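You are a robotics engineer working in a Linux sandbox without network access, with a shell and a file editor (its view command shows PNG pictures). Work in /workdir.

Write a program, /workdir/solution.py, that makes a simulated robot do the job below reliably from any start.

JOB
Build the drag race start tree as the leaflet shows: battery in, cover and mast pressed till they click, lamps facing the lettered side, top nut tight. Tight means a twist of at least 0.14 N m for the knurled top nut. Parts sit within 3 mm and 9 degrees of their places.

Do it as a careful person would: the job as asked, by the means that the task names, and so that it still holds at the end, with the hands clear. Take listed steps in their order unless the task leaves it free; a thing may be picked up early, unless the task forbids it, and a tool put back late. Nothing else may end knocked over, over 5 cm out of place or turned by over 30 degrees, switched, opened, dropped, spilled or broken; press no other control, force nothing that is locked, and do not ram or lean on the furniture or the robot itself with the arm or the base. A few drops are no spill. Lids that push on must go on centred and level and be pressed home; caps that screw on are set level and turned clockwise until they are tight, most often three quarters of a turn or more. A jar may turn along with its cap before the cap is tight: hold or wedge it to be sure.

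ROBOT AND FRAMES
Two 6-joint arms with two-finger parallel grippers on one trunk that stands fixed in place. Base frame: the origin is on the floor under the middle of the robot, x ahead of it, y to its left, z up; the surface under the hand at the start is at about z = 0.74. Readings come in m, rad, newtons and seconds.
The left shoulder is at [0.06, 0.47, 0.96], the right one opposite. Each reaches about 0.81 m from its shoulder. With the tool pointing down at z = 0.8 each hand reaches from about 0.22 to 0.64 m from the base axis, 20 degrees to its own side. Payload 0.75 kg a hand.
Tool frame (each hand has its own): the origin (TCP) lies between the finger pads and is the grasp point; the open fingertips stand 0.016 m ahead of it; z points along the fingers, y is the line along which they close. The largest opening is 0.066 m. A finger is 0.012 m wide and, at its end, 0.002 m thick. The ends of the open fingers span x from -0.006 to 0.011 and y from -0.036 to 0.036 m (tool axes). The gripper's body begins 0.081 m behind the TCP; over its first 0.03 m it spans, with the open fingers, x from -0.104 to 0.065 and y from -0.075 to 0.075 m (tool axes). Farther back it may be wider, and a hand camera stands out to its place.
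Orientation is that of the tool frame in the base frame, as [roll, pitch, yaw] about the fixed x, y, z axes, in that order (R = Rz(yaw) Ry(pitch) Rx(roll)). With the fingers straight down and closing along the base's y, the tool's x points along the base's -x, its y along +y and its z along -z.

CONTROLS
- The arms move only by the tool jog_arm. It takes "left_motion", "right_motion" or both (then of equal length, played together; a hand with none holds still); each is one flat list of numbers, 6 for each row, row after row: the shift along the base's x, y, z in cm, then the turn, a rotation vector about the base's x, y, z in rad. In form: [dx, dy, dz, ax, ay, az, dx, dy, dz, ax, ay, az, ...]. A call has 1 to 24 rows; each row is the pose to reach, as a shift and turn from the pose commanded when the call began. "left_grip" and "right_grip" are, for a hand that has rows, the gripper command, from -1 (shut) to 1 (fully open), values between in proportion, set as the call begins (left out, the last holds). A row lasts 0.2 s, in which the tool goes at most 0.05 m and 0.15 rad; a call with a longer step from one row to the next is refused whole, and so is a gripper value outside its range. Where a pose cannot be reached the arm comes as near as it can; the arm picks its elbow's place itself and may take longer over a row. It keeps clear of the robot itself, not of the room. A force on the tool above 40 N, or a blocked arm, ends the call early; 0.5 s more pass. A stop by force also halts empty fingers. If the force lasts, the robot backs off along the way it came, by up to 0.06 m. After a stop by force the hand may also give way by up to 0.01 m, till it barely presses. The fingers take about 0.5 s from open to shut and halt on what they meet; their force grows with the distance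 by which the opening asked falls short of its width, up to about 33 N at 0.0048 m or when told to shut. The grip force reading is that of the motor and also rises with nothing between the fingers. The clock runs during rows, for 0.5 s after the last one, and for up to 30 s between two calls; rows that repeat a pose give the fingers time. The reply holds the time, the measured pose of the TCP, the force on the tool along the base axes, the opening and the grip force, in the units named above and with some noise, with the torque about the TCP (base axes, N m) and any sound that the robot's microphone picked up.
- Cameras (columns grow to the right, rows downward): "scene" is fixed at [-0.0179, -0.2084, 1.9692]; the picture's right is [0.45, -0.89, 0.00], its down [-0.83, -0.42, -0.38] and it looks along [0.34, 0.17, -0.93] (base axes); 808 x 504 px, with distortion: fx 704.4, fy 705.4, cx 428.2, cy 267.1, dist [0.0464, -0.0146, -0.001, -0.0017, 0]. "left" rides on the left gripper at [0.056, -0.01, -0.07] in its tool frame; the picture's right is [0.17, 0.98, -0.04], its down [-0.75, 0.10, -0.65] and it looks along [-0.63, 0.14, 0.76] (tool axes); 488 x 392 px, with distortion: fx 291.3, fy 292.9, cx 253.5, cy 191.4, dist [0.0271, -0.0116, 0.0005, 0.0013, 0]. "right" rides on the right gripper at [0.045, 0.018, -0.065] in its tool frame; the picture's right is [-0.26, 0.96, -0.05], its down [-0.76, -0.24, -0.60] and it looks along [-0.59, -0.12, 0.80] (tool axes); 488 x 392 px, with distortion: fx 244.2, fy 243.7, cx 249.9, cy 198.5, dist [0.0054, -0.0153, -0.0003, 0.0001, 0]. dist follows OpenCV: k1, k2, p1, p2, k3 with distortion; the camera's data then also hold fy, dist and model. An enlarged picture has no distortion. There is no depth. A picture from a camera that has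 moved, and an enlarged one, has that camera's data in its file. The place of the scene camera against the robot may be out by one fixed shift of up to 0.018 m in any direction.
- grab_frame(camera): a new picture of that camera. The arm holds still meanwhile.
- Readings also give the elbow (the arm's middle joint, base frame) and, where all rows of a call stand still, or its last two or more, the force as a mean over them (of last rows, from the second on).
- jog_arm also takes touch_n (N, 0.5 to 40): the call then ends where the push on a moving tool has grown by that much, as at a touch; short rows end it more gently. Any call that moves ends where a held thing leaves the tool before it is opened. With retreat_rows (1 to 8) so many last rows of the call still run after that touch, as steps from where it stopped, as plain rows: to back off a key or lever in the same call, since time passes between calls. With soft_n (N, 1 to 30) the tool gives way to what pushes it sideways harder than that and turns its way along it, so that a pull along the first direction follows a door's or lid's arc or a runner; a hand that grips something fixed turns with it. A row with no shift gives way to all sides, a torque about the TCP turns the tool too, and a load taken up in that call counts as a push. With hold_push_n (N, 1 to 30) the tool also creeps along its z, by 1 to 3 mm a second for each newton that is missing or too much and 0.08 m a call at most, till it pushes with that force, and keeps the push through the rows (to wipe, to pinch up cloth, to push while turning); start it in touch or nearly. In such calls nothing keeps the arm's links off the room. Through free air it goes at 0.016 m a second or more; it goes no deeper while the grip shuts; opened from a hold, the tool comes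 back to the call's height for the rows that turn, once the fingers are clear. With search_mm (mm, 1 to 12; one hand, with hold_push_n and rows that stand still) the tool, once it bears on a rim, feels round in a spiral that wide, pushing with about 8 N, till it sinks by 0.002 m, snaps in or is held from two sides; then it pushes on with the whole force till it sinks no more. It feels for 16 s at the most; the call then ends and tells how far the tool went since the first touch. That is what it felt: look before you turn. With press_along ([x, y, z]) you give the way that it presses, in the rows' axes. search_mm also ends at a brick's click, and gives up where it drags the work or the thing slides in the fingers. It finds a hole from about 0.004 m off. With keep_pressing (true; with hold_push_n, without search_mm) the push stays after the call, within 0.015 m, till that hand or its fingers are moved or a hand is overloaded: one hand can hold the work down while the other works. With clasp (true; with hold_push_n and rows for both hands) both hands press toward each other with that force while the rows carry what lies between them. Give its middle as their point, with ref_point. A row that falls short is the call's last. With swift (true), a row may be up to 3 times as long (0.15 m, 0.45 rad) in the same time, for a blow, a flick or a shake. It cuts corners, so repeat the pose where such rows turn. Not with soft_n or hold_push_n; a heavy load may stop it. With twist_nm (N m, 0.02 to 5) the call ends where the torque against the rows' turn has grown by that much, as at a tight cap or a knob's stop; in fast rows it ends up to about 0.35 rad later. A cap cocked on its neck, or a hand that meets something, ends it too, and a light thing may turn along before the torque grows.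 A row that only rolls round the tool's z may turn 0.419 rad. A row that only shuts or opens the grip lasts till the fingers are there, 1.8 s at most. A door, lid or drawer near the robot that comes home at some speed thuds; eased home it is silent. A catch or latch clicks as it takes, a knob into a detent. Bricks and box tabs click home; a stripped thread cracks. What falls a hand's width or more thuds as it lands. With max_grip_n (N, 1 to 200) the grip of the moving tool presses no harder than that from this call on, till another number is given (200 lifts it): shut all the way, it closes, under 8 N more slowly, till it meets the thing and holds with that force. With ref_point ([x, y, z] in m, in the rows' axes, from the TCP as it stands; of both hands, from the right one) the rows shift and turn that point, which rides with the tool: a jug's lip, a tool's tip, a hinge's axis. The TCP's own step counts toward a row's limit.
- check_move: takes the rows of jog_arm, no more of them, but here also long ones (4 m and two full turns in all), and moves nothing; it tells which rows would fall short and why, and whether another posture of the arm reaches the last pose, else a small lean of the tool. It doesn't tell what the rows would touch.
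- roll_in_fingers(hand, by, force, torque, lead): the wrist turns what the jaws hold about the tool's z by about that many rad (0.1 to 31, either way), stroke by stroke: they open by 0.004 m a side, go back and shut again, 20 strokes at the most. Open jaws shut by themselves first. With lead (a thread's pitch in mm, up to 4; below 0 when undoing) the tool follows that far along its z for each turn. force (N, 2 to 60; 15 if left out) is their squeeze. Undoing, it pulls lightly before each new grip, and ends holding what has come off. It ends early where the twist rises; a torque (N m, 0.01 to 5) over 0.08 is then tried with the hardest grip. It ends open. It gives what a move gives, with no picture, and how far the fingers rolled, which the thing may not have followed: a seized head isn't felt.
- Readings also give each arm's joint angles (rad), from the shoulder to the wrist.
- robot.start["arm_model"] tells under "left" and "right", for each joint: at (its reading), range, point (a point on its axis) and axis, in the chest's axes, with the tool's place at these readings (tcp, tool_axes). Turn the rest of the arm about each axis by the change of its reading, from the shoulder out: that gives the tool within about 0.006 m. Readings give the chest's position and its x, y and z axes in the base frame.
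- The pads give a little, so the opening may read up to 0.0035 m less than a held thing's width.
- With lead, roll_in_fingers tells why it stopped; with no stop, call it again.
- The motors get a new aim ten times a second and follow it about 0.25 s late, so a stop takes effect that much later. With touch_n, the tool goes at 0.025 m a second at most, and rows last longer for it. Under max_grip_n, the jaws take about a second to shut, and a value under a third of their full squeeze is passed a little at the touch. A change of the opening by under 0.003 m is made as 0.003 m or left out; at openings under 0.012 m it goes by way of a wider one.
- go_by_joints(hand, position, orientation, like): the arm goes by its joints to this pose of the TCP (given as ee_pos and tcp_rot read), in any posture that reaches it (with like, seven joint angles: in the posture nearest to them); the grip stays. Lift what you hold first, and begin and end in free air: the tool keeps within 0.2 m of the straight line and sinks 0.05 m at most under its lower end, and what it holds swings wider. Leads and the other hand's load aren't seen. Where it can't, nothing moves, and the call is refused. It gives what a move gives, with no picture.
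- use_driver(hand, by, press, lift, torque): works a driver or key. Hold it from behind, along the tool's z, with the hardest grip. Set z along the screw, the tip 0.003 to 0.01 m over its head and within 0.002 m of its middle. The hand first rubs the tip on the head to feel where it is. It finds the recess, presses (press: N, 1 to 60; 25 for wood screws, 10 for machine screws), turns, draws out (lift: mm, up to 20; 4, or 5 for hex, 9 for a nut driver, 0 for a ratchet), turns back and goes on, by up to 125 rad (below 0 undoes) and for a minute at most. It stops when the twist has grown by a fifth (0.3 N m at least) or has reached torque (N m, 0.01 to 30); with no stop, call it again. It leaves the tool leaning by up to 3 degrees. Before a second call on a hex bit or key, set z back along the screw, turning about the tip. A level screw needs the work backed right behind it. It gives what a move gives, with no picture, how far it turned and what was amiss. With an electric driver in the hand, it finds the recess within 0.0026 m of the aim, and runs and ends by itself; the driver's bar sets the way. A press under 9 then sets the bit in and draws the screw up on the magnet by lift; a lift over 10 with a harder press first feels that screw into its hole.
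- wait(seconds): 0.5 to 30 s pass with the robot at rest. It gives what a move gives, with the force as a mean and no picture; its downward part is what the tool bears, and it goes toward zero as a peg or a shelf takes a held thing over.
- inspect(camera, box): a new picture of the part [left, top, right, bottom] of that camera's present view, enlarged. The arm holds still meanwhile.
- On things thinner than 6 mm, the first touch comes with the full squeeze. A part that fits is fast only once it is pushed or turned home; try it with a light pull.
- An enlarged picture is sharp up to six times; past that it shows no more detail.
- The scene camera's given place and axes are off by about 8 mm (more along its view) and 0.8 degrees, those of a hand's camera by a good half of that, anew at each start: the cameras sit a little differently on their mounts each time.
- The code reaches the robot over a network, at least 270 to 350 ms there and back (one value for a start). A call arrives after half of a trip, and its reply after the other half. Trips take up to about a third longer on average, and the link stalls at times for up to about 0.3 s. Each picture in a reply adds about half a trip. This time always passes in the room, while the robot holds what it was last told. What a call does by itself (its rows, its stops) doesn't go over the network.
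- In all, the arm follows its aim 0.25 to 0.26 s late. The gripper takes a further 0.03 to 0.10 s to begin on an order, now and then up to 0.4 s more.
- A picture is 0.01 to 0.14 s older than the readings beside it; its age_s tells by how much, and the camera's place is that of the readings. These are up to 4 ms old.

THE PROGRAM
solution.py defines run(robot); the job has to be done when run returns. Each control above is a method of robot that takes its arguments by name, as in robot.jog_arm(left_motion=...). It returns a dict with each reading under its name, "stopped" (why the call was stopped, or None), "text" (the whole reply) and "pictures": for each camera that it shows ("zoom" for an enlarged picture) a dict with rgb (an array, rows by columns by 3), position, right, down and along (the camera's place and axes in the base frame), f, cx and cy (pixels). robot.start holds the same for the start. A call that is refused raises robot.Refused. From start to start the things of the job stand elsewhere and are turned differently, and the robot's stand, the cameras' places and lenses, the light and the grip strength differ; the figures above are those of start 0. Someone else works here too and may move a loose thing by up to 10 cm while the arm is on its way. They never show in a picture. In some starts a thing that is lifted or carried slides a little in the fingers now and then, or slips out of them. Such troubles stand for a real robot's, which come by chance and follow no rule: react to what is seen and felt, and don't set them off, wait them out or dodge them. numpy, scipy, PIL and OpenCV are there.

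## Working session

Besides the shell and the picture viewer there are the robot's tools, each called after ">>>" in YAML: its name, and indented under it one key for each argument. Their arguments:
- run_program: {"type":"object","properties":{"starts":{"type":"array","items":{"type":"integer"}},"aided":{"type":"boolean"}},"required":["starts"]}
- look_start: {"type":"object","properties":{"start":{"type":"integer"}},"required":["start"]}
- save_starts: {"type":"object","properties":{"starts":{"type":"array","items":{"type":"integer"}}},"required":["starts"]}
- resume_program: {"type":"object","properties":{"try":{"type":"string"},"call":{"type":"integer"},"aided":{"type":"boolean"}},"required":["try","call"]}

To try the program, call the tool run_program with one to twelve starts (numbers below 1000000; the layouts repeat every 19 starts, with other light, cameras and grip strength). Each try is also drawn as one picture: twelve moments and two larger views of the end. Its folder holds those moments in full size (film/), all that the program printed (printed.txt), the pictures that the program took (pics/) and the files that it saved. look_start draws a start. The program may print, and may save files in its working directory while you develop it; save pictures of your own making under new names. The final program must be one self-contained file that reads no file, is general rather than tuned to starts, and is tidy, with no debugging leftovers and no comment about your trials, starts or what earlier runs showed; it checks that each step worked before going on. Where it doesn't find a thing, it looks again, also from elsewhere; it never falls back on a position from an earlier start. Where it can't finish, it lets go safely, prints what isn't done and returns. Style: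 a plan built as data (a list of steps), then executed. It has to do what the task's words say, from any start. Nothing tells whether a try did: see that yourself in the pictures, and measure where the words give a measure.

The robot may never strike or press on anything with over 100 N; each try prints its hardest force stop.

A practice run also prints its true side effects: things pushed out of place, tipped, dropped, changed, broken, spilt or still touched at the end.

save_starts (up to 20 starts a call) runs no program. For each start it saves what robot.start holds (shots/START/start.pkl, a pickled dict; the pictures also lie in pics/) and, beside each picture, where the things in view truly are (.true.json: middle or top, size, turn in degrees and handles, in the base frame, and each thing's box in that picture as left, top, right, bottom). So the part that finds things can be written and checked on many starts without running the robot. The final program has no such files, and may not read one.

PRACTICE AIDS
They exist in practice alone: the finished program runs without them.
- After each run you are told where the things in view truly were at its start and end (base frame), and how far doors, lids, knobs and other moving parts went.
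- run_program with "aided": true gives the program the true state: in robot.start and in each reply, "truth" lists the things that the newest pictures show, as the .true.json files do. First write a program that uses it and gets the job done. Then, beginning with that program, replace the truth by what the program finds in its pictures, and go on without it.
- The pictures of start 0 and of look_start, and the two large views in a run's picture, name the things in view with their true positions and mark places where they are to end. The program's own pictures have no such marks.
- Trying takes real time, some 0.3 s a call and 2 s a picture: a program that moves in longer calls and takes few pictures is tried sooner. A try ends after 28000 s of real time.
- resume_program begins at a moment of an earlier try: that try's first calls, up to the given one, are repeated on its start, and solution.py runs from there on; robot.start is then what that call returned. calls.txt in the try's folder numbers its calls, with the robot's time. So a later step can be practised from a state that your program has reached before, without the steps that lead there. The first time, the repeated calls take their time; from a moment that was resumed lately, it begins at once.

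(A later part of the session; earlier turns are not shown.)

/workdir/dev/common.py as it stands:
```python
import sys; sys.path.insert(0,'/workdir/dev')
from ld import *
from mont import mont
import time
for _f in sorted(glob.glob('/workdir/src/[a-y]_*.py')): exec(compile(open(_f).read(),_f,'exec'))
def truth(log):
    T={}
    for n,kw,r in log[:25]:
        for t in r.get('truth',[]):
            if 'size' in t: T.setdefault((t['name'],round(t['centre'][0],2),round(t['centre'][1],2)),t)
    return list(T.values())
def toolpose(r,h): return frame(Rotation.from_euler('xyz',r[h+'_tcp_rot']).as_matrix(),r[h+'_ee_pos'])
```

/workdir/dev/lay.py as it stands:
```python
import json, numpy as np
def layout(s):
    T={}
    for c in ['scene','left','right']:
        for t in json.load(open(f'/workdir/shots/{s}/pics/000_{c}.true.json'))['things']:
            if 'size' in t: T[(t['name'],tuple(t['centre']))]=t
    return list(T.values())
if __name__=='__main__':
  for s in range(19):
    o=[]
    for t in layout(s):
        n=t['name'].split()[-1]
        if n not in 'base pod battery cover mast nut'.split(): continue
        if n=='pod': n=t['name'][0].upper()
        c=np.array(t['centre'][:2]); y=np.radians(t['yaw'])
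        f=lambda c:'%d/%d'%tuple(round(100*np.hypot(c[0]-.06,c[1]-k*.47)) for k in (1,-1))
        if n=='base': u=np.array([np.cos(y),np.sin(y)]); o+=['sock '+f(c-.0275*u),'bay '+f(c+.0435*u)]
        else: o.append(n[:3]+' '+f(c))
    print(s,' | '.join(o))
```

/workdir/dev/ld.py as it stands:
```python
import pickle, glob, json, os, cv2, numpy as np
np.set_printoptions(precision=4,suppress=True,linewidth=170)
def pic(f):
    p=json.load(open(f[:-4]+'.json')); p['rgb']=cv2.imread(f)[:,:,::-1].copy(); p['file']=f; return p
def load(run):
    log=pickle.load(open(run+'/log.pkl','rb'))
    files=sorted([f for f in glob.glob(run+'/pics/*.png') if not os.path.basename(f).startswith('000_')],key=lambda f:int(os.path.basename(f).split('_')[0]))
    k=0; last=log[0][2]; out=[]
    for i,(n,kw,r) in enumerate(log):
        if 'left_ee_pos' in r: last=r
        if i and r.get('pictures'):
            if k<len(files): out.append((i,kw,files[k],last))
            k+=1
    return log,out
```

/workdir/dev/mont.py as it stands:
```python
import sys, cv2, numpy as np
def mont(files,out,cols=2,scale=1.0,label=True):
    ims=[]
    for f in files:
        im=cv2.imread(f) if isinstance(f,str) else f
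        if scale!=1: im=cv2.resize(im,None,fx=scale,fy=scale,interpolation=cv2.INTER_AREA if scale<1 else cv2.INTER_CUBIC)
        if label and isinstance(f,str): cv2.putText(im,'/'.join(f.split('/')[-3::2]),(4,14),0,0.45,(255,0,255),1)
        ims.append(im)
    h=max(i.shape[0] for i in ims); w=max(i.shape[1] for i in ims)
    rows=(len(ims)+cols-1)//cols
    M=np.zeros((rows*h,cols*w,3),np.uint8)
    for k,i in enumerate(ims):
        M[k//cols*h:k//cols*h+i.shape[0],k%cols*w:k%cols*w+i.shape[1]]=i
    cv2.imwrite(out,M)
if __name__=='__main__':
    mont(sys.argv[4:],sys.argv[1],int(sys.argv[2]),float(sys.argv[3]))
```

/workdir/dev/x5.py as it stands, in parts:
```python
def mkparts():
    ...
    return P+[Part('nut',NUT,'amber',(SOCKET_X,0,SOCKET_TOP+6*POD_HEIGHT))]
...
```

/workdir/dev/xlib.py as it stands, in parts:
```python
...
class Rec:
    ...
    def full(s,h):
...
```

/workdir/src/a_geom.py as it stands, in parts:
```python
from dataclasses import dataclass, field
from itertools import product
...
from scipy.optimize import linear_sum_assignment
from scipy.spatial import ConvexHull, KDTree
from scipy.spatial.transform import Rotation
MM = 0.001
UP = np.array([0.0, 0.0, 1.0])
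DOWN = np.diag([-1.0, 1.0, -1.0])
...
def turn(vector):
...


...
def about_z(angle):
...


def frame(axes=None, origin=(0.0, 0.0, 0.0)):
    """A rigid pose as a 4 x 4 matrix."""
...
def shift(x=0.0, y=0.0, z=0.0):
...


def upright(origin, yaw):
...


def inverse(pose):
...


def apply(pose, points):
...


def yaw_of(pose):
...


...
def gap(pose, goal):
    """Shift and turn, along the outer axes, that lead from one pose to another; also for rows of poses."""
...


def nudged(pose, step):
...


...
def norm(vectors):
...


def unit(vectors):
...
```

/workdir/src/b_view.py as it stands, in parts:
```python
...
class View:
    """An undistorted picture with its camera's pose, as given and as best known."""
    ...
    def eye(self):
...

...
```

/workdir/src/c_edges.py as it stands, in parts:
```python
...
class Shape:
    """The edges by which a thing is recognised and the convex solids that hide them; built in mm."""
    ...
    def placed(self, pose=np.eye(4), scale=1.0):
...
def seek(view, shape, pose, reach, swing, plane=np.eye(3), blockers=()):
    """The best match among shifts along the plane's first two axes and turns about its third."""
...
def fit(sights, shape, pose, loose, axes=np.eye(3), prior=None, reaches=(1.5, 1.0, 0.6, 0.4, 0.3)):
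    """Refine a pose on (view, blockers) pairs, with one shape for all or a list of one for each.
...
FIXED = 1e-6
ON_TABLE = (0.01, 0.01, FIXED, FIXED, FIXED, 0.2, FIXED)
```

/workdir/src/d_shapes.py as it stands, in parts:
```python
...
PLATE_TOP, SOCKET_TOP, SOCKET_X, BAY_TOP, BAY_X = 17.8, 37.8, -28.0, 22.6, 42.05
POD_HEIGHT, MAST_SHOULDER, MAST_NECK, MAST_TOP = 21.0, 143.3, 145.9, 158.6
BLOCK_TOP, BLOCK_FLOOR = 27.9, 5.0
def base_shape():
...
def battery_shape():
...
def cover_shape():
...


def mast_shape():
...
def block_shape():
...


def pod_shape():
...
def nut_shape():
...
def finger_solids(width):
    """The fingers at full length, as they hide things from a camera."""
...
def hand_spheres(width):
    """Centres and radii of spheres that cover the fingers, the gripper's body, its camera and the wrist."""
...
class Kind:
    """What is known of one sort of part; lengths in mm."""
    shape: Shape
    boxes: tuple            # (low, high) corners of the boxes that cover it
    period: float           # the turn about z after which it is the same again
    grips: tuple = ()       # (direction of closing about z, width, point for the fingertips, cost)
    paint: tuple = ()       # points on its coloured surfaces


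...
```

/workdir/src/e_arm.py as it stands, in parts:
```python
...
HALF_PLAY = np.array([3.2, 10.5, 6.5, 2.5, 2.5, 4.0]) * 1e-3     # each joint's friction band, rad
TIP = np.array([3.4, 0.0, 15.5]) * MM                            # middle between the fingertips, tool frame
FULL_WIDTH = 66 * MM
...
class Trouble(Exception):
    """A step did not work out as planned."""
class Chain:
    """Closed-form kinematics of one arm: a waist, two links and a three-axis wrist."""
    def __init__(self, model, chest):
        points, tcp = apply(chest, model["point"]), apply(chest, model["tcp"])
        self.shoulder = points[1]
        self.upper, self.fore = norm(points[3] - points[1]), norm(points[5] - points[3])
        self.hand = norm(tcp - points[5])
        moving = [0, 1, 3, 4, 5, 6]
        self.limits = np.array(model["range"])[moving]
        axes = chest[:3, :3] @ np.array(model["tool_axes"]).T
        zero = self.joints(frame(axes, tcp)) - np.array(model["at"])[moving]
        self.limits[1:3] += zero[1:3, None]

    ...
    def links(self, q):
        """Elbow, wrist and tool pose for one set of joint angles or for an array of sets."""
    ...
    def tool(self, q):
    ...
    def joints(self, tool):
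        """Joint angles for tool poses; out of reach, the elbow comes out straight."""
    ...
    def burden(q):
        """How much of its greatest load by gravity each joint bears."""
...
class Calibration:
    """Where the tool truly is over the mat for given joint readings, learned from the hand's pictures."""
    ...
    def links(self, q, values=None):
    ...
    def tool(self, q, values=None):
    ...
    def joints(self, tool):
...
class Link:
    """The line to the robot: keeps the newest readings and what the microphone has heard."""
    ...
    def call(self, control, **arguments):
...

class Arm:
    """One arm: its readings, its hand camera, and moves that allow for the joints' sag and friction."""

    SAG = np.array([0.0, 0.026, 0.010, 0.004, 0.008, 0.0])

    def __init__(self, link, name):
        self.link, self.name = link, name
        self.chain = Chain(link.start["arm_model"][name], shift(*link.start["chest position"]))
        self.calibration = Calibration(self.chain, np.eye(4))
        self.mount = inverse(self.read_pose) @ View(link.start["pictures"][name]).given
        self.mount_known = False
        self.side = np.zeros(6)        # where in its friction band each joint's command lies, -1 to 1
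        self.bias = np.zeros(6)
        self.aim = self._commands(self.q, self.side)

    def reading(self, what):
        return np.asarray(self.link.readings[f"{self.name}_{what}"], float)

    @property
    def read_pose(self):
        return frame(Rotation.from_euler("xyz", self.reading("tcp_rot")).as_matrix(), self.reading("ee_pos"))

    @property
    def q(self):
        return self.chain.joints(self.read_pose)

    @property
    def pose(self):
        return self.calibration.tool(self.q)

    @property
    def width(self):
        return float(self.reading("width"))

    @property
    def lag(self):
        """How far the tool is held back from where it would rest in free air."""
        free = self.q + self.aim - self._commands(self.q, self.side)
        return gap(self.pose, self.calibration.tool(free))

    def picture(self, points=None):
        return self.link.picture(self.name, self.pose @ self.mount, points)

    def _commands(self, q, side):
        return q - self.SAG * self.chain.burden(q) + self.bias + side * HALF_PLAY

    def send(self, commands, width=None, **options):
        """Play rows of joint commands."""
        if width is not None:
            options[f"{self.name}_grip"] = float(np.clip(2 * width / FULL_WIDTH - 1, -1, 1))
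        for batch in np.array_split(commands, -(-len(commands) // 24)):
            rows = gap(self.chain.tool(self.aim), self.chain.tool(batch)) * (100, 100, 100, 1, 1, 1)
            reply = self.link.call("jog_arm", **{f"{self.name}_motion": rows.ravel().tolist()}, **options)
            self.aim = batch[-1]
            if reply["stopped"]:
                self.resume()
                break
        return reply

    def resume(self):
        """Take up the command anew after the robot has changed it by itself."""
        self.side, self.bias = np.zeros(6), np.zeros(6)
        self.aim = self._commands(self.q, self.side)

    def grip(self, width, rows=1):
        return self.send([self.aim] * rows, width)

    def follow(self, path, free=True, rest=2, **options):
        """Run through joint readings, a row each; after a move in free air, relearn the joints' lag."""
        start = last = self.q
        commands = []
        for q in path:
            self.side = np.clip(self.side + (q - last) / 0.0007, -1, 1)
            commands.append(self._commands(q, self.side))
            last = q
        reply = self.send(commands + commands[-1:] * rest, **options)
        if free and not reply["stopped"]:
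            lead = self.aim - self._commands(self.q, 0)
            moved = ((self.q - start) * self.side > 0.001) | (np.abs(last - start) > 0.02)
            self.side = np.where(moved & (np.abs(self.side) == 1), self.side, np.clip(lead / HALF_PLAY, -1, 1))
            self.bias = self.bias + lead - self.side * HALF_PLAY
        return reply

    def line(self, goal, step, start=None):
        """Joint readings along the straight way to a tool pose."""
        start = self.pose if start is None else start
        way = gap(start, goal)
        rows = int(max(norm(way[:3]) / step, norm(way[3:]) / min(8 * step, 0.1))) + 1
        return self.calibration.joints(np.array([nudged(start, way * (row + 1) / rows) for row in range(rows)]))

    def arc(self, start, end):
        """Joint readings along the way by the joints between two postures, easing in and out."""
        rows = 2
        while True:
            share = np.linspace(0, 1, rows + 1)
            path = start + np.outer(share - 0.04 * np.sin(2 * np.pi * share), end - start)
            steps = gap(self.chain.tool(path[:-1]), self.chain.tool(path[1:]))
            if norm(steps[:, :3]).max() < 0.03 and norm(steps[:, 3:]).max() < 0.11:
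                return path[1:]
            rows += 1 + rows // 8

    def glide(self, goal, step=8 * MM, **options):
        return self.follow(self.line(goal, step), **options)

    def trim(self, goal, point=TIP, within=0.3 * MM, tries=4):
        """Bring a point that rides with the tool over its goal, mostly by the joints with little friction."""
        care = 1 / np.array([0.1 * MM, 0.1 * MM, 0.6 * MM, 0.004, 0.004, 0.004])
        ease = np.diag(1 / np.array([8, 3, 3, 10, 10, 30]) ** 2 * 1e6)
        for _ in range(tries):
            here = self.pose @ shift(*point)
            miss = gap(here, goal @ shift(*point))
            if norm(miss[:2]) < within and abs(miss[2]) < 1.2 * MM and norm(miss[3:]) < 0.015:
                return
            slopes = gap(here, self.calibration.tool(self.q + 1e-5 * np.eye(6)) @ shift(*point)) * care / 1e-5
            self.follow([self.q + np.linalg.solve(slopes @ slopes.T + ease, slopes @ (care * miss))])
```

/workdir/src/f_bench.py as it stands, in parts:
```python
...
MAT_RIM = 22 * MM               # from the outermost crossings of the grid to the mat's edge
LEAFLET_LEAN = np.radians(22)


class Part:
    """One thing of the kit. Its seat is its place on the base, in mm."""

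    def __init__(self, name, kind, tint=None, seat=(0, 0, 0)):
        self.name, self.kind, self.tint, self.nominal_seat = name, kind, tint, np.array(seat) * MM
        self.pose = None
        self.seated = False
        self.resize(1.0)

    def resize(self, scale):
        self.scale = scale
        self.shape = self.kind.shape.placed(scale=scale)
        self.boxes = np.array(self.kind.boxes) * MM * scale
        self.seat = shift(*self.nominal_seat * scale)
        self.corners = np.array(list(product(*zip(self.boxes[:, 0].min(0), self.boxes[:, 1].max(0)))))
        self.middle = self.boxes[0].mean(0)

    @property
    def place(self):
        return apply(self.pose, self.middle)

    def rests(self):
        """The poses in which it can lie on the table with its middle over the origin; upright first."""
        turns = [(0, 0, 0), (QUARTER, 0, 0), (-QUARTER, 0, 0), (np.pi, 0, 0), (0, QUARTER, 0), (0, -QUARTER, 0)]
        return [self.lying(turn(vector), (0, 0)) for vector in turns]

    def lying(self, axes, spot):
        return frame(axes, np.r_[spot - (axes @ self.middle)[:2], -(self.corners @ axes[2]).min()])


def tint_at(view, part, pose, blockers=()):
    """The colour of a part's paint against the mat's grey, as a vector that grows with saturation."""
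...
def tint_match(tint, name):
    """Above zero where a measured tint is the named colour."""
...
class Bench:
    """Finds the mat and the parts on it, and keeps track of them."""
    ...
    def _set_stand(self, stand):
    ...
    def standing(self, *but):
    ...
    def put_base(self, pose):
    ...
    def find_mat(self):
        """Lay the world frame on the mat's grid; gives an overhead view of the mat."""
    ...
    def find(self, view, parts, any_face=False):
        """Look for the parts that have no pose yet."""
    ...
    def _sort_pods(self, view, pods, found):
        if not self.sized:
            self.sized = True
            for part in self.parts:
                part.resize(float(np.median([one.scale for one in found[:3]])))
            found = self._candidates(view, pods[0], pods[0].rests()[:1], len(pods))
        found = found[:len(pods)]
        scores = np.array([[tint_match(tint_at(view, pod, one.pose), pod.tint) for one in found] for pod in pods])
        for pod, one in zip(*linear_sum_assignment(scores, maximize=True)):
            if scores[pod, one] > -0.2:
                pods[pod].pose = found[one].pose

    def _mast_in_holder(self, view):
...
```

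```bash
cd /workdir
python3 - <<'E'
import re
p='src/e_arm.py'; s=open(p).read()
s=s.replace('''TIP = np''','''STIFFNESS = np.array([43.0, 265.0, 227.0, 78.0, 37.0, 10.4])     # of each joint's servo, N m/rad
MOVING = [0, 1, 3, 4, 5, 6]                                      # the six real joints among the seven read
TIP = np''',1)
s=s.replace('''        moving = [0, 1, 3, 4, 5, 6]
        self.limits = np.array(model["range"])[moving]''','''        self.limits = np.array(model["range"])[MOVING]''')
s=s.replace('''        zero = self.joints(frame(axes, tcp)) - np.array(model["at"])[moving]
        self.limits[1:3] += zero[1:3, None]''','''        self.zero = self.joints(frame(axes, tcp)) - np.array(model["at"])[MOVING]
        self.limits += self.zero[:, None]''')
i=s.index('class Arm:')
s=s[:i]+'''class Arm:
    """One arm: its readings, its hand camera, and moves that allow for the joints' sag and friction."""

    SAG = np.array([0.0, 0.026, 0.010, 0.004, 0.008, 0.0])

    def __init__(self, link, name):
        self.link, self.name = link, name
        self.chain = Chain(link.start["arm_model"][name], shift(*link.start["chest position"]))
        self.calibration = Calibration(self.chain, np.eye(4))
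        self.mount = inverse(self.chain.tool(self.q)) @ View(link.start["pictures"][name]).given
        self.mount_known = False
        self.load = np.eye(4)          # the pose of what it holds, in the tool frame
        self.side = np.zeros(6)        # where in its friction band each joint's command lies, -1 to 1
        self.bias = np.zeros(6)
        self.aim = self._commands(self.q, self.side)

    def reading(self, what):
        return np.asarray(self.link.readings[f"{self.name}_{what}"], float)

    @property
    def q(self):
        return self.reading("joint angles")[MOVING] + self.chain.zero

    @property
    def pose(self):
        return self.calibration.tool(self.q)

    @property
    def width(self):
        return float(self.reading("width"))

    @property
    def shoulder(self):
        return apply(self.calibration.stand, self.chain.shoulder)

    def picture(self, points=None):
        return self.link.picture(self.name, self.pose @ self.mount, points)

    def _commands(self, q, side):
        return q - self.SAG * self.chain.burden(q) + self.bias + side * HALF_PLAY

    def _levers(self, point):
        """How a point that rides with the tool moves with each joint."""
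        tools = self.calibration.tool(self.q + 1e-5 * np.eye(6)) @ shift(*point)
        return (tools[:, :3, 3] - apply(self.pose, point)) / 1e-5

    def send(self, commands, width=None, **options):
        """Play rows of joint commands."""
        if width is not None:
            options[f"{self.name}_grip"] = float(np.clip(2 * width / FULL_WIDTH - 1, -1, 1))
        for batch in np.array_split(commands, -(-len(commands) // 24)):
            rows = gap(self.chain.tool(self.aim), self.chain.tool(batch)) * (100, 100, 100, 1, 1, 1)
            reply = self.link.call("jog_arm", **{f"{self.name}_motion": rows.round(5).ravel().tolist()}, **options)
            self.aim = batch[-1]
            if reply["stopped"]:
                self.resume()
                raise Trouble(f"the {self.name} arm was stopped: {reply['stopped']}")

    def resume(self):
        """Take up the command anew after the robot has changed it by itself."""
        self.side, self.bias = np.zeros(6), np.zeros(6)
        self.aim = self._commands(self.q, self.side)

    def grip(self, width, rows=1):
        self.send([self.aim] * rows, width)

    def _relearn(self, start):
        """After a move in free air, what is left between command and reading is the joints' own lag."""
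        lead = self.aim - self._commands(self.q, 0)
        moved = ((self.q - start) * self.side > 0.001) | (np.abs(self.q - start) > 0.03)
        self.side = np.where(moved & (np.abs(self.side) > 0.99), self.side, np.clip(lead / HALF_PLAY, -1, 1))
        self.bias = self.bias + lead - self.side * HALF_PLAY

    def follow(self, path, width=None):
        """Run through joint readings in free air, a row each."""
        start = last = self.q
        commands = []
        for q in path:
            self.side = np.clip(self.side + (q - last) / 0.0007, -1, 1)
            commands.append(self._commands(q, self.side))
            last = q
        self.send(commands + commands[-1:] * 2, width)
        self._relearn(start)

    def line(self, goal, step, start=None):
        """Joint readings along the straight way to a tool pose."""
        start = self.pose if start is None else start
        way = gap(start, goal)
        rows = int(max(norm(way[:3]) / step, norm(way[3:]) / min(8 * step, 0.1))) + 1
        return self.calibration.joints(np.array([nudged(start, way * (row + 1) / rows) for row in range(rows)]))

    def arc(self, start, end):
        """Joint readings along the way by the joints between two postures, easing in and out."""
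        rows = 2
        while True:
            share = np.linspace(0, 1, rows + 1)
            path = start + np.outer(share - 0.04 * np.sin(2 * np.pi * share), end - start)
            steps = gap(self.chain.tool(path[:-1]), self.chain.tool(path[1:]))
            if norm(steps[:, :3]).max() < 0.03 and norm(steps[:, 3:]).max() < 0.11:
                return path[1:]
            rows += 1 + rows // 8

    def glide(self, goal, step=8 * MM, width=None):
        self.follow(self.line(goal, step), width)

    def slide(self, *ways, point=TIP, step=2 * MM):
        """Lead a point that rides with the tool through these offsets by pure shifts, which are the finest."""
        q, command, commands = self.q, self.chain.tool(self.aim), []
        corners = apply(self.pose, point) + np.array([np.zeros(3), *ways])
        for start, end in zip(corners, corners[1:]):
            for goal in np.linspace(start, end, int(norm(end - start) / step) + 2)[1:]:
                for _ in range(80):
                    lead = self.chain.joints(command) - self._commands(q, 0)
                    self.side = np.clip(lead / HALF_PLAY, -1, 1)
                    reached = q + lead - self.side * HALF_PLAY
                    miss = goal - apply(self.calibration.tool(reached), point)
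                    miss[2] -= np.clip(miss[2], 0, MM)
                    if norm(miss) < 0.08 * MM:
                        break
                    command = shift(*0.8 * miss @ self.calibration.stand[:3, :3]) @ command
                commands.append(self.chain.joints(command))
                q = reached
        self.send(commands + commands[-1:])

    def home_in(self, goal, point=TIP, within=0.4 * MM):
        """Bring a point that rides with the tool down to a goal in free air, correcting its course step by step."""
        bias = self.bias
        for _ in range(12):
            start, miss = self.q, goal - apply(self.pose, point)
            if norm(miss[:2]) < within and miss[2] > -MM:
                break
            self.slide(np.r_[miss[:2], min(miss[2], 0) * (0.7 if norm(miss[:2]) < 2.5 * within else 0.3)], point=point)
            self._relearn(start)
            within *= 1.07
            if (bias - self.bias) @ self._levers(point)[:, 2] > 6 * MM:
                self.bias = bias
                raise Trouble("the hand met something on its way down")

    def press(self, force, point=TIP, q=None):
        """Push straight down with so many newtons, from the posture q in which the tool first bore."""
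        give = -force * self._levers(point)[:, 2] / STIFFNESS
        self.side = np.clip(give / 0.004, -1, 1)
        goal = self._commands(self.q if q is None else q, self.side) + give
        self.send([*np.linspace(self.aim, goal, 5)[1:], goal, goal])
'''
open(p,'w').write(s)

p='src/d_shapes.py'; s=open(p).read()
i=s.index('    grips: tuple = ()')
s=s[:i]+'''    grips: tuple = ()       # (direction of closing about z, width, point for the fingertips, most tilt in degrees, cost)
    paint: tuple = ()       # points on its coloured surfaces


QUARTER = np.pi / 2
BASE = Kind(base_shape(), (((-70, -40, 0), (70, 40, PLATE_TOP)), ((-42, -14, 0), (-14, 14, SOCKET_TOP)),
                           ((26, -27, 0), (58, 27, BAY_TOP))), 4 * QUARTER,
            ((0, 28.1, (SOCKET_X, 0, 25), 45, 0), (QUARTER, 28.1, (SOCKET_X + 4, 0, 25), 45, 2)),
            tuple(product((-55, 0, 15), (-28, 0, 28), (PLATE_TOP,))))
BATTERY = Kind(battery_shape(), (((-13.3, -24.3, 0), (13.3, 24.3, 17.4)),), 4 * QUARTER,
               ((0, 26.6, (0, 0, 8.7), 180, 0), (QUARTER, 48.6, (0, 0, 8.7), 180, 6)),
               tuple(product((-10, 10), (-7, 0, 20), (0, 17.4))) + tuple(product((-13.3, 13.3), (-5, 8, 20), (9,))))
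COVER = Kind(cover_shape(), (((-19.7, -30.7, 0), (19.7, 30.7, 23)),), 2 * QUARTER,
             ((0, 39.4, (0, 0, 11.5), 180, 0), (QUARTER, 61.4, (0, 0, 11.5), 180, 8)))
MAST = Kind(mast_shape(), (((-6, -6, 0), (6, 6, MAST_NECK)), ((-3, -3, 0), (3, 3, MAST_TOP))), QUARTER,
            tuple((way, 12, (0, 0, 85), 60, 0) for way in (0, QUARTER)))
BLOCK = Kind(block_shape(), (((-22, -22, 0), (22, 22, BLOCK_TOP)),), QUARTER)
POD = Kind(pod_shape(), (((-29.1, -11.05, 0), (29.1, 11.05, POD_HEIGHT)), ((-27, -18, 2), (-10, 0, 19)),
                         ((10, -18, 2), (27, 0, 19))), 4 * QUARTER,
           ((QUARTER, 22.1, (0, 0, 11), 15, 0), (QUARTER, 22.1, (0, 0, 15.5), 45, 3), (0, 58.2, (0, 0, 10.5), 180, 2)),
           tuple(product((-23, -14, 14, 23), (-5, 5), (POD_HEIGHT,))) + tuple(product((-21, -16, 16, 21), (-16,), (6, 15))))
NUT = Kind(nut_shape(), (((-13.5, -13.5, 0), (13.5, 13.5, 20)),), 0.01,
           tuple((way, 27, (0, 0, 8), 180, 0) for way in np.arange(6) * np.pi / 6),
           tuple(product((-7, 7), (-7, 7), (0, 19))))

TINTS = {"red": (0.81, -0.3, -0.51), "green": (-0.66, 0.75, -0.09), "amber": (0.52, 0.28, -0.8),
         "blue": (-0.6, -0.18, 0.78), "white": (0, 0, 0)}
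'''
open(p,'w').write(s)
E
cat dev/t12.py; grep -n "tint\|^\[.*\] \(red\|green\|amber\|white\|base\|nut\|batt\)" runs/008_start1/printed.txt | head -14
```

```text
exec(open('dev/common.py').read()); exec(open('dev/x5.py').read())
from lay import layout
class Fake: pass
for s in map(int,sys.argv[1:]):
    t0=time.time()
    log,ps=load(f'runs/006_start{s}'); r=Fake(); r.start=pickle.load(open(f'shots/{s}/start.pkl','rb'))
    link=Link(r); arms=[Arm(link,'left'),Arm(link,'right')]; bench=Bench(link,arms,mkparts())
    def sv(points):
        V=[View(pic(p[2])) for p in ps if p[1]['camera']=='scene']
        for v in V: v.pose=bench.scene
        return V
    bench._scene_views=sv
    oc=bench._candidates; L={}
    def oc2(v,p,*a):
        b=oc(v,p,*a); L[p.name]=' '.join('%.2f'%x.share for x in b); return b
    bench._candidates=oc2
    view=bench.find_mat(); bench.find(view,bench.parts); o=[]
    for p in bench.parts:
        n=p.name.rstrip('012345'); T=[t for t in layout(s)+truth(log) if t['name'].endswith(n) or t['name'].startswith(n+' lamp')]
        if p.pose is None: o.append(p.name+' MISSING'); continue
        if not T: continue
        Q=inverse(bench.stand)@p.pose; t=min(T,key=lambda t:norm(t['centre'][:2]-Q[:2,3])); e=np.degrees(wrap(yaw_of(Q)-np.radians(t['yaw']),p.kind.period))
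        if norm(t['centre'][:2]-Q[:2,3])>0.04 or abs(e)>4: o.append(f'{p.name} WRONG {e:.0f}')
    print(s,'%.3f %.0fs'%(bench.base.scale,time.time()-t0),o,L)
    print('    ',[(p.name,tint_at(view,p,p.pose).round(2).tolist()) for p in bench.parts if p.tint and p.pose is not None and p.name[-1] not in '34'])
1:[15] base 1.0022455321820019 (array([ 490.6 , -145.72,    8.92]), 68, array([ 0.27,  0.22, -0.49]))
3:[15] battery 1.0022455321820019 (array([ 286.6 , -144.19,    8.72]), 173, array([-0.23, -0.  ,  0.23]))
6:[15] red0 1.0022455321820019 (array([486.02,  40.95,  10.52]), -131, array([ 0.7 , -0.46, -0.24]))
7:[15] green1 1.0022455321820019 (array([376.88, -75.29,  10.52]), 172, array([-0.42,  0.56, -0.14]))
8:[15] amber2 1.0022455321820019 (array([305.18, -14.6 ,  10.52]), -65, array([ 0.45,  0.16, -0.6 ]))
9:[15] amber3 1.0022455321820019 (array([412.75, 105.23,  10.52]), -130, array([ 0.42,  0.17, -0.6 ]))
10:[15] amber4 1.0022455321820019 (array([292.82,  89.87,  10.52]), -141, array([ 0.46,  0.17, -0.63]))
11:[15] white5 1.0022455321820019 (array([ 396.07, -253.7 ,   10.52]), -1, array([ 0., -0., -0.]))
12:[15] nut 1.0022455321820019 (array([359.21,  24.14,  10.02]), -8, array([ 0.51,  0.2 , -0.71]))
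```

```bash
cd /workdir && python3 - <<'E'
p='src/f_bench.py'; s=open(p).read()
a=s.index('class Part:'); b=s.index('    @property\n    def place')
s=s[:a]+'''class Part:
    """One thing of the kit: its seat on the base and the height there at which it first meets the tree, in mm."""

    def __init__(self, name, kind, tint=None, seat=(0, 0, 0), mouth=0.0):
        self.name, self.kind, self.tint = name, kind, tint
        self.nominal_seat, self.nominal_entry = np.array(seat) * MM, (mouth - seat[2]) * MM
        self.pose = None
        self.seen_tint = np.zeros(3)
        self.seated = False
        self.resize(1.0)

    def resize(self, scale):
        self.scale = scale
        self.shape = self.kind.shape.placed(scale=scale)
        self.boxes = np.array(self.kind.boxes) * MM * scale
        self.seat, self.entry = shift(*self.nominal_seat * scale), self.nominal_entry * scale
        self.release = max(0.0, self.entry - THROAT)
        self.corners = np.array(list(product(*zip(self.boxes[:, 0].min(0), self.boxes[:, 1].max(0)))))
        self.middle = self.boxes[0].mean(0)
        self.twins = np.array([upright((0, 0, 0), yaw) for yaw in np.arange(0, 6.28, max(self.kind.period, np.pi / 6))])

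'''+s[b:]
s=s.replace('''LEAFLET_LEAN = np.radians(22)
''','''THROAT = 91 * MM                # how far the mast may pass the underside of a held pod
''')
s=s.replace('''        scores = np.array([[tint_match(tint_at(view, pod, one.pose), pod.tint) for one in found] for pod in pods])
        for pod, one in zip(*linear_sum_assignment(scores, maximize=True)):
            if scores[pod, one] > -0.2:
                pods[pod].pose = found[one].pose
''','''        self.name_pods(pods, [(one.pose, tint_at(view, pods[0], one.pose)) for one in found])

    @staticmethod
    def name_pods(pods, sightings):
        """Share out (pose, tint) pairs among the pods by their colours; a tie changes nothing."""
        scores = np.array([[tint_match(tint, pod.tint) + 1e-3 * (pose is pod.pose) for pose, tint in sightings]
                           for pod in pods])
        for pod, one in zip(*linear_sum_assignment(scores, maximize=True)):
            pods[pod].pose, pods[pod].seen_tint = sightings[one] if scores[pod, one] > -0.25 else (None, np.zeros(3))
''')
s+='''
    def refit(self, arm, part, views, reach=12 * MM):
        """Put right the pose of a thing that lies about where it is expected; False if it is not there."""
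        tree = self.tree() if part is self.base else [part]
        shape = sum((other.shape.placed(inverse(part.pose) @ other.pose) for other in tree), Shape())
        sights = self.sights(arm, views, *tree)
        flips = (0, np.pi) if part.kind is POD else (0,)
        starts = [seek(views[0], shape, upright(part.place, flip) @ shift(*-part.place) @ part.pose, reach, 8 * reach,
                       blockers=sights[0][1]) for flip in flips]
        found = max((fit(sights, shape, start, ON_TABLE) for start in starts), key=merit)
        if found.share < 0.45 or found.count < 15:
            return False
        part.pose = found.pose
        if part is self.base:
            self.put_base(found.pose)
        if part.kind is POD:
            part.seen_tint = max(part.seen_tint, tint_at(views[0], part, part.pose, sights[0][1]), key=norm)
            pods = [pod for pod in self.standing() if pod.kind is POD and not pod.seated]
            self.name_pods(pods, [(pod.pose, pod.seen_tint) for pod in pods])
        return True

    def refit_held(self, arm, views):
        """Measure how the held part sits in the fingers; False if it cannot be made out."""
        part, tool = self.held, arm.pose
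        sights, expected = self.sights(arm, views, part), tool @ arm.load
        loose = (3 * MM, 0.5 * MM, 2 * MM, 0.02, 0.05, 0.02, FIXED)
        found = []
        for reach, swing in ((3 * MM, 0.05), (15 * MM, 0.4)):
            start = seek(views[0], part.shape, expected, reach, swing, tool[:3, [2, 0, 1]], sights[0][1])
            found.append(fit(sights, part.shape, start, loose, tool[:3, :3], prior=start if found else expected))
            if found[-1].share > 0.7:
                break
        best = max(found, key=lambda one: one.share)
        if best.share > 0.45:
            arm.load = inverse(tool) @ best.pose
        return best.share > 0.45

    def mouth(self, part):
        """The tree, in the base's frame, with only those edges that lie round the place where the part goes in."""
        shape = sum((other.shape.placed(other.seat) for other in self.tree()), Shape())
        away = shape.rows[:, :3] - part.seat[:3, 3] - part.entry * UP
        shape.rows = shape.rows[(norm(away[:, :2]) < norm(part.corners[0, :2]) + 13 * MM) & (away[:, 2] > -25 * MM)]
        return shape

    def refit_mouth(self, arm, part, views):
        """Shift the tree's pose so that it is truest where the part goes in."""
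        found = fit(self.sights(arm, views, *self.tree()), self.mouth(part), self.base.pose,
                    (2 * MM, 2 * MM) + (FIXED,) * 5, reaches=(2, 1.5, 1, 0.6, 0.4, 0.3))
        if found.share > 0.4:
            self.put_base(found.pose)

    def seat_error(self, arm, part, views):
        """How far a part that was let go lies from its seat, or None if it is not to be seen near it."""
        seat, sights = self.base.pose @ part.seat, self.sights(arm, views, part)
        loose = (2 * MM,) * 3 + (0.03,) * 3 + (FIXED,)
        found = max((fit(sights, part.shape, shift(z=rise) @ seat, loose) for rise in (0, 4 * MM)), key=lambda one: one.share)
        return gap(seat, found.pose) if found.share > 0.45 else None
'''
open(p,'w').write(s)
E
cat > src/g_plan.py <<'E'

# ---------------------------------------------------------------- choosing grasps, places and paths

HOVER = 45 * MM                 # the hand looks, and lifts to, this far over a grasp
LEAD_IN = 14 * MM               # a part is lined up this far over the place where it goes in
CARRY_COST = 3.0                # of carrying a thing once more, as against an awkward grasp
LEAFLET_LEAN = np.radians(22)


@dataclass
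class Move:
    """One way to take a part from where it lies to a goal. Grasp and hold are the tool in the part's frame."""
    arm: Arm
    part: Part
    grasp: np.ndarray
    hold: np.ndarray
    width: float
    opening: float
    goal: np.ndarray
    cost: float


def cheapest(moves):
    return min((move for move in moves if move is not None), key=lambda move: move.cost, default=None)


@lru_cache(maxsize=None)
def grasps(kind, scale):
    """Arrays of grasps, of the same grasps with the fingers square to the part, of widths and of costs."""
    rows = []
    for way, width, point, most, cost in kind.grips:
        for pitch, lean, flip in product(np.radians(np.arange(-most, most + 1, 15)), (0, -0.2, 0.2), (0, np.pi)):
            hold = frame(about_z(way - QUARTER + flip) @ DOWN @ turn((0, pitch, 0)), np.array(point) * MM * scale)
            rows.append((hold @ frame(turn((lean, 0, 0))) @ shift(*-TIP), hold @ shift(*-TIP),
                         width * MM * scale, cost + 20 * abs(lean)))
    return tuple(map(np.array, zip(*rows)))


def hover_height(part):
    return 2 * HOVER if part.kind is MAST else HOVER


def part_spheres(part, pose):
    """Small spheres that fill a part's boxes."""
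    points = [list(product(*(np.linspace(a + 2 * MM, b - 2 * MM, 2 + int((b - a) / 0.02)) for a, b in box.T)))
              for box in part.boxes]
    points = apply(pose, np.vstack(points))
    return np.c_[points, np.full(len(points), 2 * MM)]


class Obstacles:
    """Boxes, each given by a pose and its two corners in that pose's frame."""

    def __init__(self, boxes):
        self.into = np.array([inverse(pose @ shift(*np.mean(corners, 0))) for pose, corners in boxes])
        self.halves = np.array([np.ptp(corners, axis=0) / 2 for _, corners in boxes])

    def distance(self, points):
        local = (points @ self.into[:, :3, :3].reshape(-1, 3).T).reshape(points.shape[:-1] + (-1, 3))
        beyond = np.abs(local + self.into[:, :3, 3]) - self.halves
        return (norm(np.maximum(beyond, 0)) + np.minimum(beyond.max(-1), 0)).min(-1)

    def room(self, arm, q, spheres):
        """For each posture, the gap that is left round the forearm and the spheres that ride with the tool."""
        elbows, wrists, tools = arm.calibration.links(q)
        centres = spheres[:, :3] @ np.swapaxes(tools[:, :3, :3], 1, 2) + tools[:, None, :3, 3]
        return np.minimum((self.distance(centres) - spheres[:, 3]).min(1),
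                          self.distance(np.linspace(elbows, wrists, 8)).min(0) - 50 * MM)


class Planner:
    """Decides which arm takes a part, how, where it may be set down, and the way there."""

    def __init__(self, bench):
        self.bench = bench
        self.site = None       # where the base is to be moved

    @property
    def base_pose(self):
        return self.bench.base.pose if self.site is None else self.site

    def boxes(self, part, ahead=False):
        """The other things: as they lie now, or as they will when it is the part's turn."""
        parts, boxes = self.bench.parts, []
        for other in parts:
            built = ahead and other is not self.bench.block and parts.index(other) < parts.index(part)
            pose = self.base_pose @ other.seat if built else other.pose
            if other is not part and pose is not None:
                boxes += [(pose, box) for box in other.boxes]
        return boxes

    def obstacles(self, part, ahead=False):
        """The other things, the table, the leaflet behind the mat, what stands beside it, and the robot's chest."""
        low, high = self.bench.low, self.bench.high
        return Obstacles(self.boxes(part, ahead) + [
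            (np.eye(4), ((-1, -1, -1), (1, 1, 0))),
            (frame(turn((0, LEAFLET_LEAN, 0)), (high[0] + 0.01, 0, 0)), ((0, -1, 0), (0.2, 1, 0.31))),
            (np.eye(4), ((0, -1, 0), (1, min(low[1], high[1] - 0.54) - 0.06, 0.095))),
            (self.bench.stand, ((-0.2, -0.35, 0), (0.18, 0.35, 0.85)))])

    def inset(self, points):
        """How far inside the mat's edge points lie."""
        return np.minimum(points[..., :2] - self.bench.low, self.bench.high - points[..., :2]).min(-1)

    def strain(self, arm, tools):
        """How awkward tool poses are for the arm and for its camera; infinite out of reach."""
        q = arm.calibration.joints(tools)
        tilt = np.arccos(np.clip(-tools[..., 2, 2], -1, 1))
        fine = ((q > arm.chain.limits[:, 0] + 0.12) & (q < arm.chain.limits[:, 1] - 0.12)).all(-1)
        fine &= (q[..., 2] > 0.42) & (q[..., 4] > 0.3) & (np.abs(q[..., 3]) < 1.5) & (tilt < 0.9)
        off_mat = np.clip(-self.inset(tools[..., :3, 3] - 0.08 * tools[..., :3, 0]) / 0.05, 0, 1)
        return np.where(fine, 2 * tilt + 1.5 * np.maximum(0.9 - q[..., 2], 0) + 0.1 * np.abs(q[..., 5]) + 0.5 * off_mat, np.inf)

    def transfer(self, arm, part, start, goals, worth, around, fitting=False):
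        """The cheapest move to one of the goals, each with its own added cost, among the obstacles round either end."""
        picks, holds, widths, costs = grasps(part.kind, part.scale)
        above = np.array([shift(z=rise) for rise in (0, hover_height(part))])
        over = np.array([shift(z=rise) for rise in (part.release, part.entry + LEAD_IN)]) if fitting else above
        costs = costs + self.strain(arm, above[:, None] @ start @ picks).max(0)
        if fitting:
            steepest = {NUT: 0.1, MAST: 0.9}.get(part.kind, 0.3)
            costs[(holds[:, 2, 2] > -np.cos(steepest)) | (picks != holds).any((1, 2))] = np.inf
        best = None
        for k in np.argsort(costs):
            if costs[k] + worth.min() >= (np.inf if best is None else best.cost):
                break
            totals = costs[k] + worth + self.strain(arm, over[:, None] @ goals @ holds[k]).max(0)
            for spare in (14 * MM, 8 * MM):
                opening = min(widths[k] + spare, FULL_WIDTH)
                spheres = hand_spheres(opening)
                room = around[0].room(arm, arm.calibration.joints(above @ start @ picks[k]), spheres).min()
                for g in np.argsort(totals)[:8 if room > MM and opening > widths[k] + 3 * MM else 0]:
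                    if totals[g] >= (np.inf if best is None else best.cost):
                        break
                    there = around[1].room(arm, arm.calibration.joints(over @ goals[g] @ holds[k]), spheres).min()
                    cost = totals[g] + 4 * MM / room + 8 * MM / (opening - widths[k])
                    if there > 0 and (best is None or cost < best.cost):
                        best = Move(arm, part, picks[k], holds[k], widths[k], opening, goals[g], cost)
        return best

    def fitting(self, part, start=None, around=None):
        """The best move that takes the part straight to its seat."""
        goals = self.base_pose @ part.seat @ part.twins
        around = around or self.obstacles(part, ahead=True)
        return cheapest(self.transfer(arm, part, part.pose if start is None else start, goals, np.zeros(len(goals)),
                                      (around, around), fitting=True) for arm in self.bench.arms)

    def spots(self, merit_of, count):
        """The best places on the mat by some merit, a little apart from each other."""
        spots = np.array(list(product(*map(np.arange, self.bench.low, self.bench.high, (0.01, 0.01)), (0.01,))))
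        spots = spots[np.argsort(-merit_of(spots))]
        for _ in range(count):
            yield spots[0, :2]
            spots = spots[norm(spots - spots[0]) > 0.03]

    def ferrying(self, part):
        """The best move to a free spot from which the part can be fitted; one that lies upside down gets half way."""
        now, ahead = self.obstacles(part), self.obstacles(part, ahead=True)
        things = Obstacles(self.boxes(part) + self.boxes(part, ahead=True))
        socket = apply(self.base_pose, self.bench.mast.seat[:3, 3])
        builder = min(self.bench.arms, key=lambda arm: norm(arm.shoulder - socket))
        half_way = part.pose[2, 2] < -0.3
        moves = []
        for arm in self.bench.arms:
            if self.strain(arm, part.pose @ grasps(part.kind, part.scale)[0]).min() == np.inf:
                continue

            def merit_of(spots):
                own, other = (norm((spots - one.shoulder)[:, :2]) for one in (arm, builder))
                return (np.minimum(things.distance(spots), 0.06) + np.minimum(self.inset(spots), 0.055)
                        + 0.3 * np.minimum(norm(spots - socket), 0.12) - 0.02 * norm(spots - part.place)
                        - 0.2 * np.maximum(own - 0.55, 0) - np.maximum(own - 0.66, 0) - np.maximum(other - 0.55, 0))

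            goals, worth = [], []
            for spot, yaw in product(self.spots(merit_of, 8), np.arange(0, part.kind.period - 0.001, np.pi / 6)):
                goal = part.lying(about_z(yaw) @ turn((-QUARTER * half_way, 0, 0)), spot)
                room = things.distance(part_spheres(part, goal)[:, :3]).min()
                onward = None if half_way or room < 10 * MM else self.fitting(part, goal, ahead)
                if onward or (half_way and room >= 10 * MM):
                    goals.append(goal)
                    worth.append(20 * MM / room + (onward.cost if onward else 0))
            if goals:
                moves.append(self.transfer(arm, part, part.pose, np.array(goals), np.array(worth), (now, now)))
        return cheapest(moves)

    def in_the_way(self):
        """The loose parts that lie where the base is to be moved."""
        site = Obstacles([(self.base_pose, self.bench.base.boxes[0])])
        return [part for part in self.bench.standing(*self.bench.tree())
                if self.site is not None and site.distance(part_spheres(part, part.pose)[:, :3]).min() < 12 * MM]

    def _work_left(self):
        """The cost of fitting all loose parts with the base at its site."""
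        total, blocked = 0.0, self.in_the_way()
        for part in self.bench.standing(self.bench.block, *self.bench.tree()):
            around = self.obstacles(part, ahead=True)
            direct = None if part in blocked else self.fitting(part, None, around)
            costs = [direct.cost if direct else np.inf]
            if part.kind is not MAST and costs[0] > CARRY_COST:
                nearby = self.fitting(part, shift(z=part.release) @ self.base_pose @ part.seat, around)
                costs.append(nearby.cost + CARRY_COST if nearby else np.inf)
            total += min(costs)
            if total == np.inf:
                break
        return total

    def moving_base(self, *but):
        base = self.bench.base
        poses = [part.pose for part in but]
        for part in but:
            part.pose = None
        around = self.obstacles(base)
        for part, pose in zip(but, poses):
            part.pose = pose
        return cheapest(self.transfer(arm, base, base.pose, self.site[None], np.zeros(1), (around, around))
                        for arm in self.bench.arms)

    def choose_site(self):
        """Set the site to the place on the mat where the tree is easiest to build; None if the base may stay."""
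        bench, base = self.bench, self.bench.base
        self.site = None
        best = self._work_left() - CARRY_COST, None
        loose = bench.standing(bench.block, *bench.tree())
        builder = min(bench.arms, key=lambda arm: norm(arm.shoulder - bench.mast.place))
        carrier = min(bench.arms, key=lambda arm: max(norm(arm.shoulder - base.place), 0.7) + (arm is not builder) * MM)

        def merit_of(spots):
            own, other = (norm((spots - arm.shoulder)[:, :2]) for arm in (builder, carrier))
            return (np.minimum(self.inset(spots), 0.08) - np.maximum(own - 0.53, 0) - np.maximum(other - 0.66, 0)
                    + np.minimum(norm((spots - bench.mast.place)[:, :2]), 0.1) - 0.02 * norm(spots - base.place))

        sites = np.array([upright((*spot, 0), yaw_of(base.pose) + yaw) @ shift(-bench.mast.seat[0, 3])
                          for spot, yaw in product(self.spots(merit_of, 30), np.arange(12) * np.pi / 6)])
        points = np.array([part_spheres(base, site)[:, :3] for site in sites])
        rough = 60 * np.maximum(0.02 - self.inset(points).min(1), 0) + 0.2 * np.abs(gap(base.pose, sites)[:, 5])
        for part in bench.standing(*bench.tree()):
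            room = Obstacles([(part.pose, box) for box in part.boxes]).distance(points).min(1)
            rough += np.clip((0.02 - room) / 0.008, 0, 1) * (1 if part in loose else 50)
        for self.site in sites[np.argsort(rough)[:24]]:
            move = self.moving_base(*self.in_the_way())
            if move is not None:
                best = min(best, (move.cost + self._work_left(), self.site), key=lambda entry: entry[0])
        self.site = best[1]

    def viewpoint(self, arm, tool):
        """A pose near the tool's from which the camera sees, past the held part, the place where that goes in."""
        part = self.bench.held
        mouth, around = self.bench.mouth(part), self.obstacles(part)
        in_hand = finger_solids(arm.width) + part.shape.placed(arm.load)
        spheres = np.vstack([hand_spheres(arm.width), part_spheres(part, arm.load)])
        ways = np.array(list(product((0, -12, -24, -36, -48), (0, -15, 15)))) * MM @ unit(tool[:2, :2].T)
        poses = np.array([shift(*way) @ tool for way in ways])
        seen = np.array([mouth.seen((pose @ arm.mount)[:3, 3], self.bench.base.pose, in_hand.placed(pose, 1.08).solids)[:, 9].sum()
                         for pose in poses])
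        q = arm.calibration.joints(poses)
        seen[(q[:, 2] < 0.3) | (around.room(arm, q, spheres) < 4 * MM)] = 0
        return poses[np.argmax(seen / (seen.max() + 1) - 6 * norm(ways))]

    def path(self, arm, goal):
        """Joint readings that lead over everything in the way: high with an empty hand, else as low as is safe."""
        held = self.bench.held
        spheres = hand_spheres(arm.width if held else FULL_WIDTH)
        if held:
            spheres = np.vstack([spheres, part_spheres(held, arm.load)])
        around, ends = self.obstacles(held), np.array([arm.pose, goal])

        def raised(pose, height):
            pose = shift(z=max(height - pose[2, 3], 0)) @ pose
            wrist = pose[:3, 3] - arm.chain.hand * pose[:3, 2] - arm.shoulder
            return shift(*-unit(wrist[:2]) * max(norm(wrist[:2]) - np.sqrt(0.597 ** 2 - wrist[2] ** 2), 0)) @ pose

        best = -np.inf, None
        levels = np.arange(0.06 if held else 0.22, 0.36, 0.04)
        for heights in sorted(product(levels, levels), key=sum):
            first, last = map(raised, ends, heights)
            rise = arm.line(first, 0.02)
            path = np.vstack([rise, arm.arc(rise[-1], arm.calibration.joints(last)), arm.line(goal, 0.02, last)])
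            dense = np.linspace(path[:-1], path[1:], 2, endpoint=False).reshape(-1, 6)
            away = norm(arm.calibration.tool(dense)[:, None, :3, 3] - ends[:, :3, 3])
            wanted = around.room(arm, arm.calibration.joints(ends), spheres) - 3 * MM + 0.1 * away
            spare = (around.room(arm, dense, spheres) - np.minimum(wanted.min(1), 15 * MM)).min()
            best = max(best, (spare, path), key=lambda entry: entry[0])
            if spare >= 0:
                break
        return best[1]
E
cat > dev/t19.py <<'E'
exec(open('dev/common.py').read())
from lay import layout
np.set_printoptions(precision=2,suppress=True)
class Fake: pass
def fake(s):
    r=Fake(); r.start=pickle.load(open(f'shots/{s}/start.pkl','rb'))
    link=Link(r); arms=[Arm(link,'left'),Arm(link,'right')]
    T=PLATE_TOP+MAST_TOP
    P=[Part('battery',BATTERY,'blue',(BAY_X,0,PLATE_TOP),BAY_TOP),Part('cover',COVER,None,(BAY_X,0,PLATE_TOP),BAY_TOP),Part('mast',MAST,None,(SOCKET_X,0,PLATE_TOP),SOCKET_TOP)]
    P+=[Part(f'{c}',POD,c,(SOCKET_X,0,SOCKET_TOP+i*POD_HEIGHT),T) for i,c in enumerate('red green amber amber amber white'.split())]
    P+=[Part('nut',NUT,'amber',(SOCKET_X,0,SOCKET_TOP+6*POD_HEIGHT),T)]
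    bench=Bench(link,arms,P); L=layout(s)
    for s2 in range(100,120):
        if s2%19==s%19: L+=[t for t in layout(s2) if all(norm(np.array(t['centre'][:2])-u['centre'][:2])>0.01 for u in L)]
    mast=next(t for t in L if 'mast' in t['name']); base=next(t for t in L if 'base' in t['name']); lf=next(t for t in L if t['name']=='start tree leaflet')
    stand=upright((0,0,-base['foot_top_z'][0]),-np.radians(mast['yaw']+90)); bench._set_stand(stand)
    for p in bench.parts:
        p.resize(base['size'][0]/0.1404)
        t=mast if p is bench.block else next(t for t in L if t['name'].endswith(p.name) or t['name'].startswith(p.name+' lamp'))
        if p is not bench.block: L.remove(t)
        p.pose=stand@upright(t['centre'],np.radians(t['yaw'])); p.pose[2,3]=0.005*(p is bench.mast)
        if p.kind is POD: p.pose=p.pose@shift(y=0.0035)
    c=apply(stand,lf['centre']); bench.high=np.array([c[0]-0.1,0]); return bench,c
if __name__=='__main__':
  for s in map(int,sys.argv[1:]):
    bench,c=fake(s); m=bench.mast.place; Q=np.array([p.place for p in bench.parts])
    print(s,'mast',m[:2],'leaflet-mast',(c-m)[:2],'parts-mast',(Q.min(0)-m)[:2],(Q.max(0)-m)[:2])
E
python3 dev/t19.py $(seq 0 18)
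```

```text
Traceback (most recent call last):
  File "/workdir/dev/t19.py", line 1, in <module>
    exec(open('dev/common.py').read())
    ~~~~^^^^^^^^^^^^^^^^^^^^^^^^^^^^^^
  File "<string>", line 5, in <module>
  File "/workdir/src/g_plan.py", line 27, in <module>
    @lru_cache(maxsize=None)
     ^^^^^^^^^
NameError: name 'lru_cache' is not defined
```

```bash
cd /workdir && sed -i 's/^from dataclasses import dataclass, field/from dataclasses import dataclass\nfrom functools import lru_cache/; s/ConvexHull, KDTree/ConvexHull/' src/a_geom.py && python3 dev/t19.py $(seq 0 18); cat > /tmp/a.py <<'E'
exec(open('dev/t12.py').read().split("for s in map")[0])
for s in (0,1,5,9):
    log,ps=load(f'runs/006_start{s}'); r=Fake(); r.start=pickle.load(open(f'shots/{s}/start.pkl','rb'))
    link=Link(r); arms=[Arm(link,'left'),Arm(link,'right')]; bench=Bench(link,arms,mkparts())
    def sv(points):
        V=[View(pic(p[2])) for p in ps if p[1]['camera']=='scene']
        for v in V: v.pose=bench.scene
        return V
    bench._scene_views=sv
    view=bench.find_mat(); bench.find(view,[bench.block]); print(s,bench.low-bench.block.place[:2],bench.high-bench.block.place[:2])
    if s==5: cv2.imwrite('tmp/o.jpg',cv2.resize(view.rgb[:,:,::-1],None,fx=.55,fy=.55,interpolation=cv2.INTER_AREA))
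E
python3 /tmp/a.py
```

```text
0 mast [ 0.49 -0.22] leaflet-mast [0.19 0.17] parts-mast [-0.17 -0.07] [0.06 0.41]
1 mast [ 0.48 -0.27] leaflet-mast [0.18 0.15] parts-mast [-0.19  0.  ] [0.01 0.39]
2 mast [ 0.47 -0.09] leaflet-mast [0.19 0.19] parts-mast [-0.15 -0.09] [0.02 0.39]
3 mast [ 0.51 -0.24] leaflet-mast [0.19 0.17] parts-mast [-0.19  0.  ] [0.  0.4]
4 mast [ 0.47 -0.09] leaflet-mast [0.19 0.17] parts-mast [-0.18 -0.06] [0.05 0.4 ]
0 [-0.2123 -0.1016] [0.0817 0.4424]
1 [-0.2124 -0.1016] [0.0816 0.4424]
5 [-0.2124 -0.1013] [0.0816 0.4427]
9 [-0.2124 -0.1015] [0.0816 0.4425]Traceback (most recent call last):
  File "/workdir/dev/t19.py", line 26, in <module>
    bench,c=fake(s); m=bench.mast.place; Q=np.array([p.place for p in bench.parts])
            ~~~~^^^
  File "/workdir/dev/t19.py", line 15, in fake
    mast=next(t for t in L if 'mast' in t['name']); base=next(t for t in L if 'base' in t['name']); lf=next(t for t in L if t['name']=='start tree leaflet')
                                                                                                       ~~~~^^^^^^^^^^^^^^^^^^^^^^^^^^^^^^^^^^^^^^^^^^^^^^^^^
StopIteration
```

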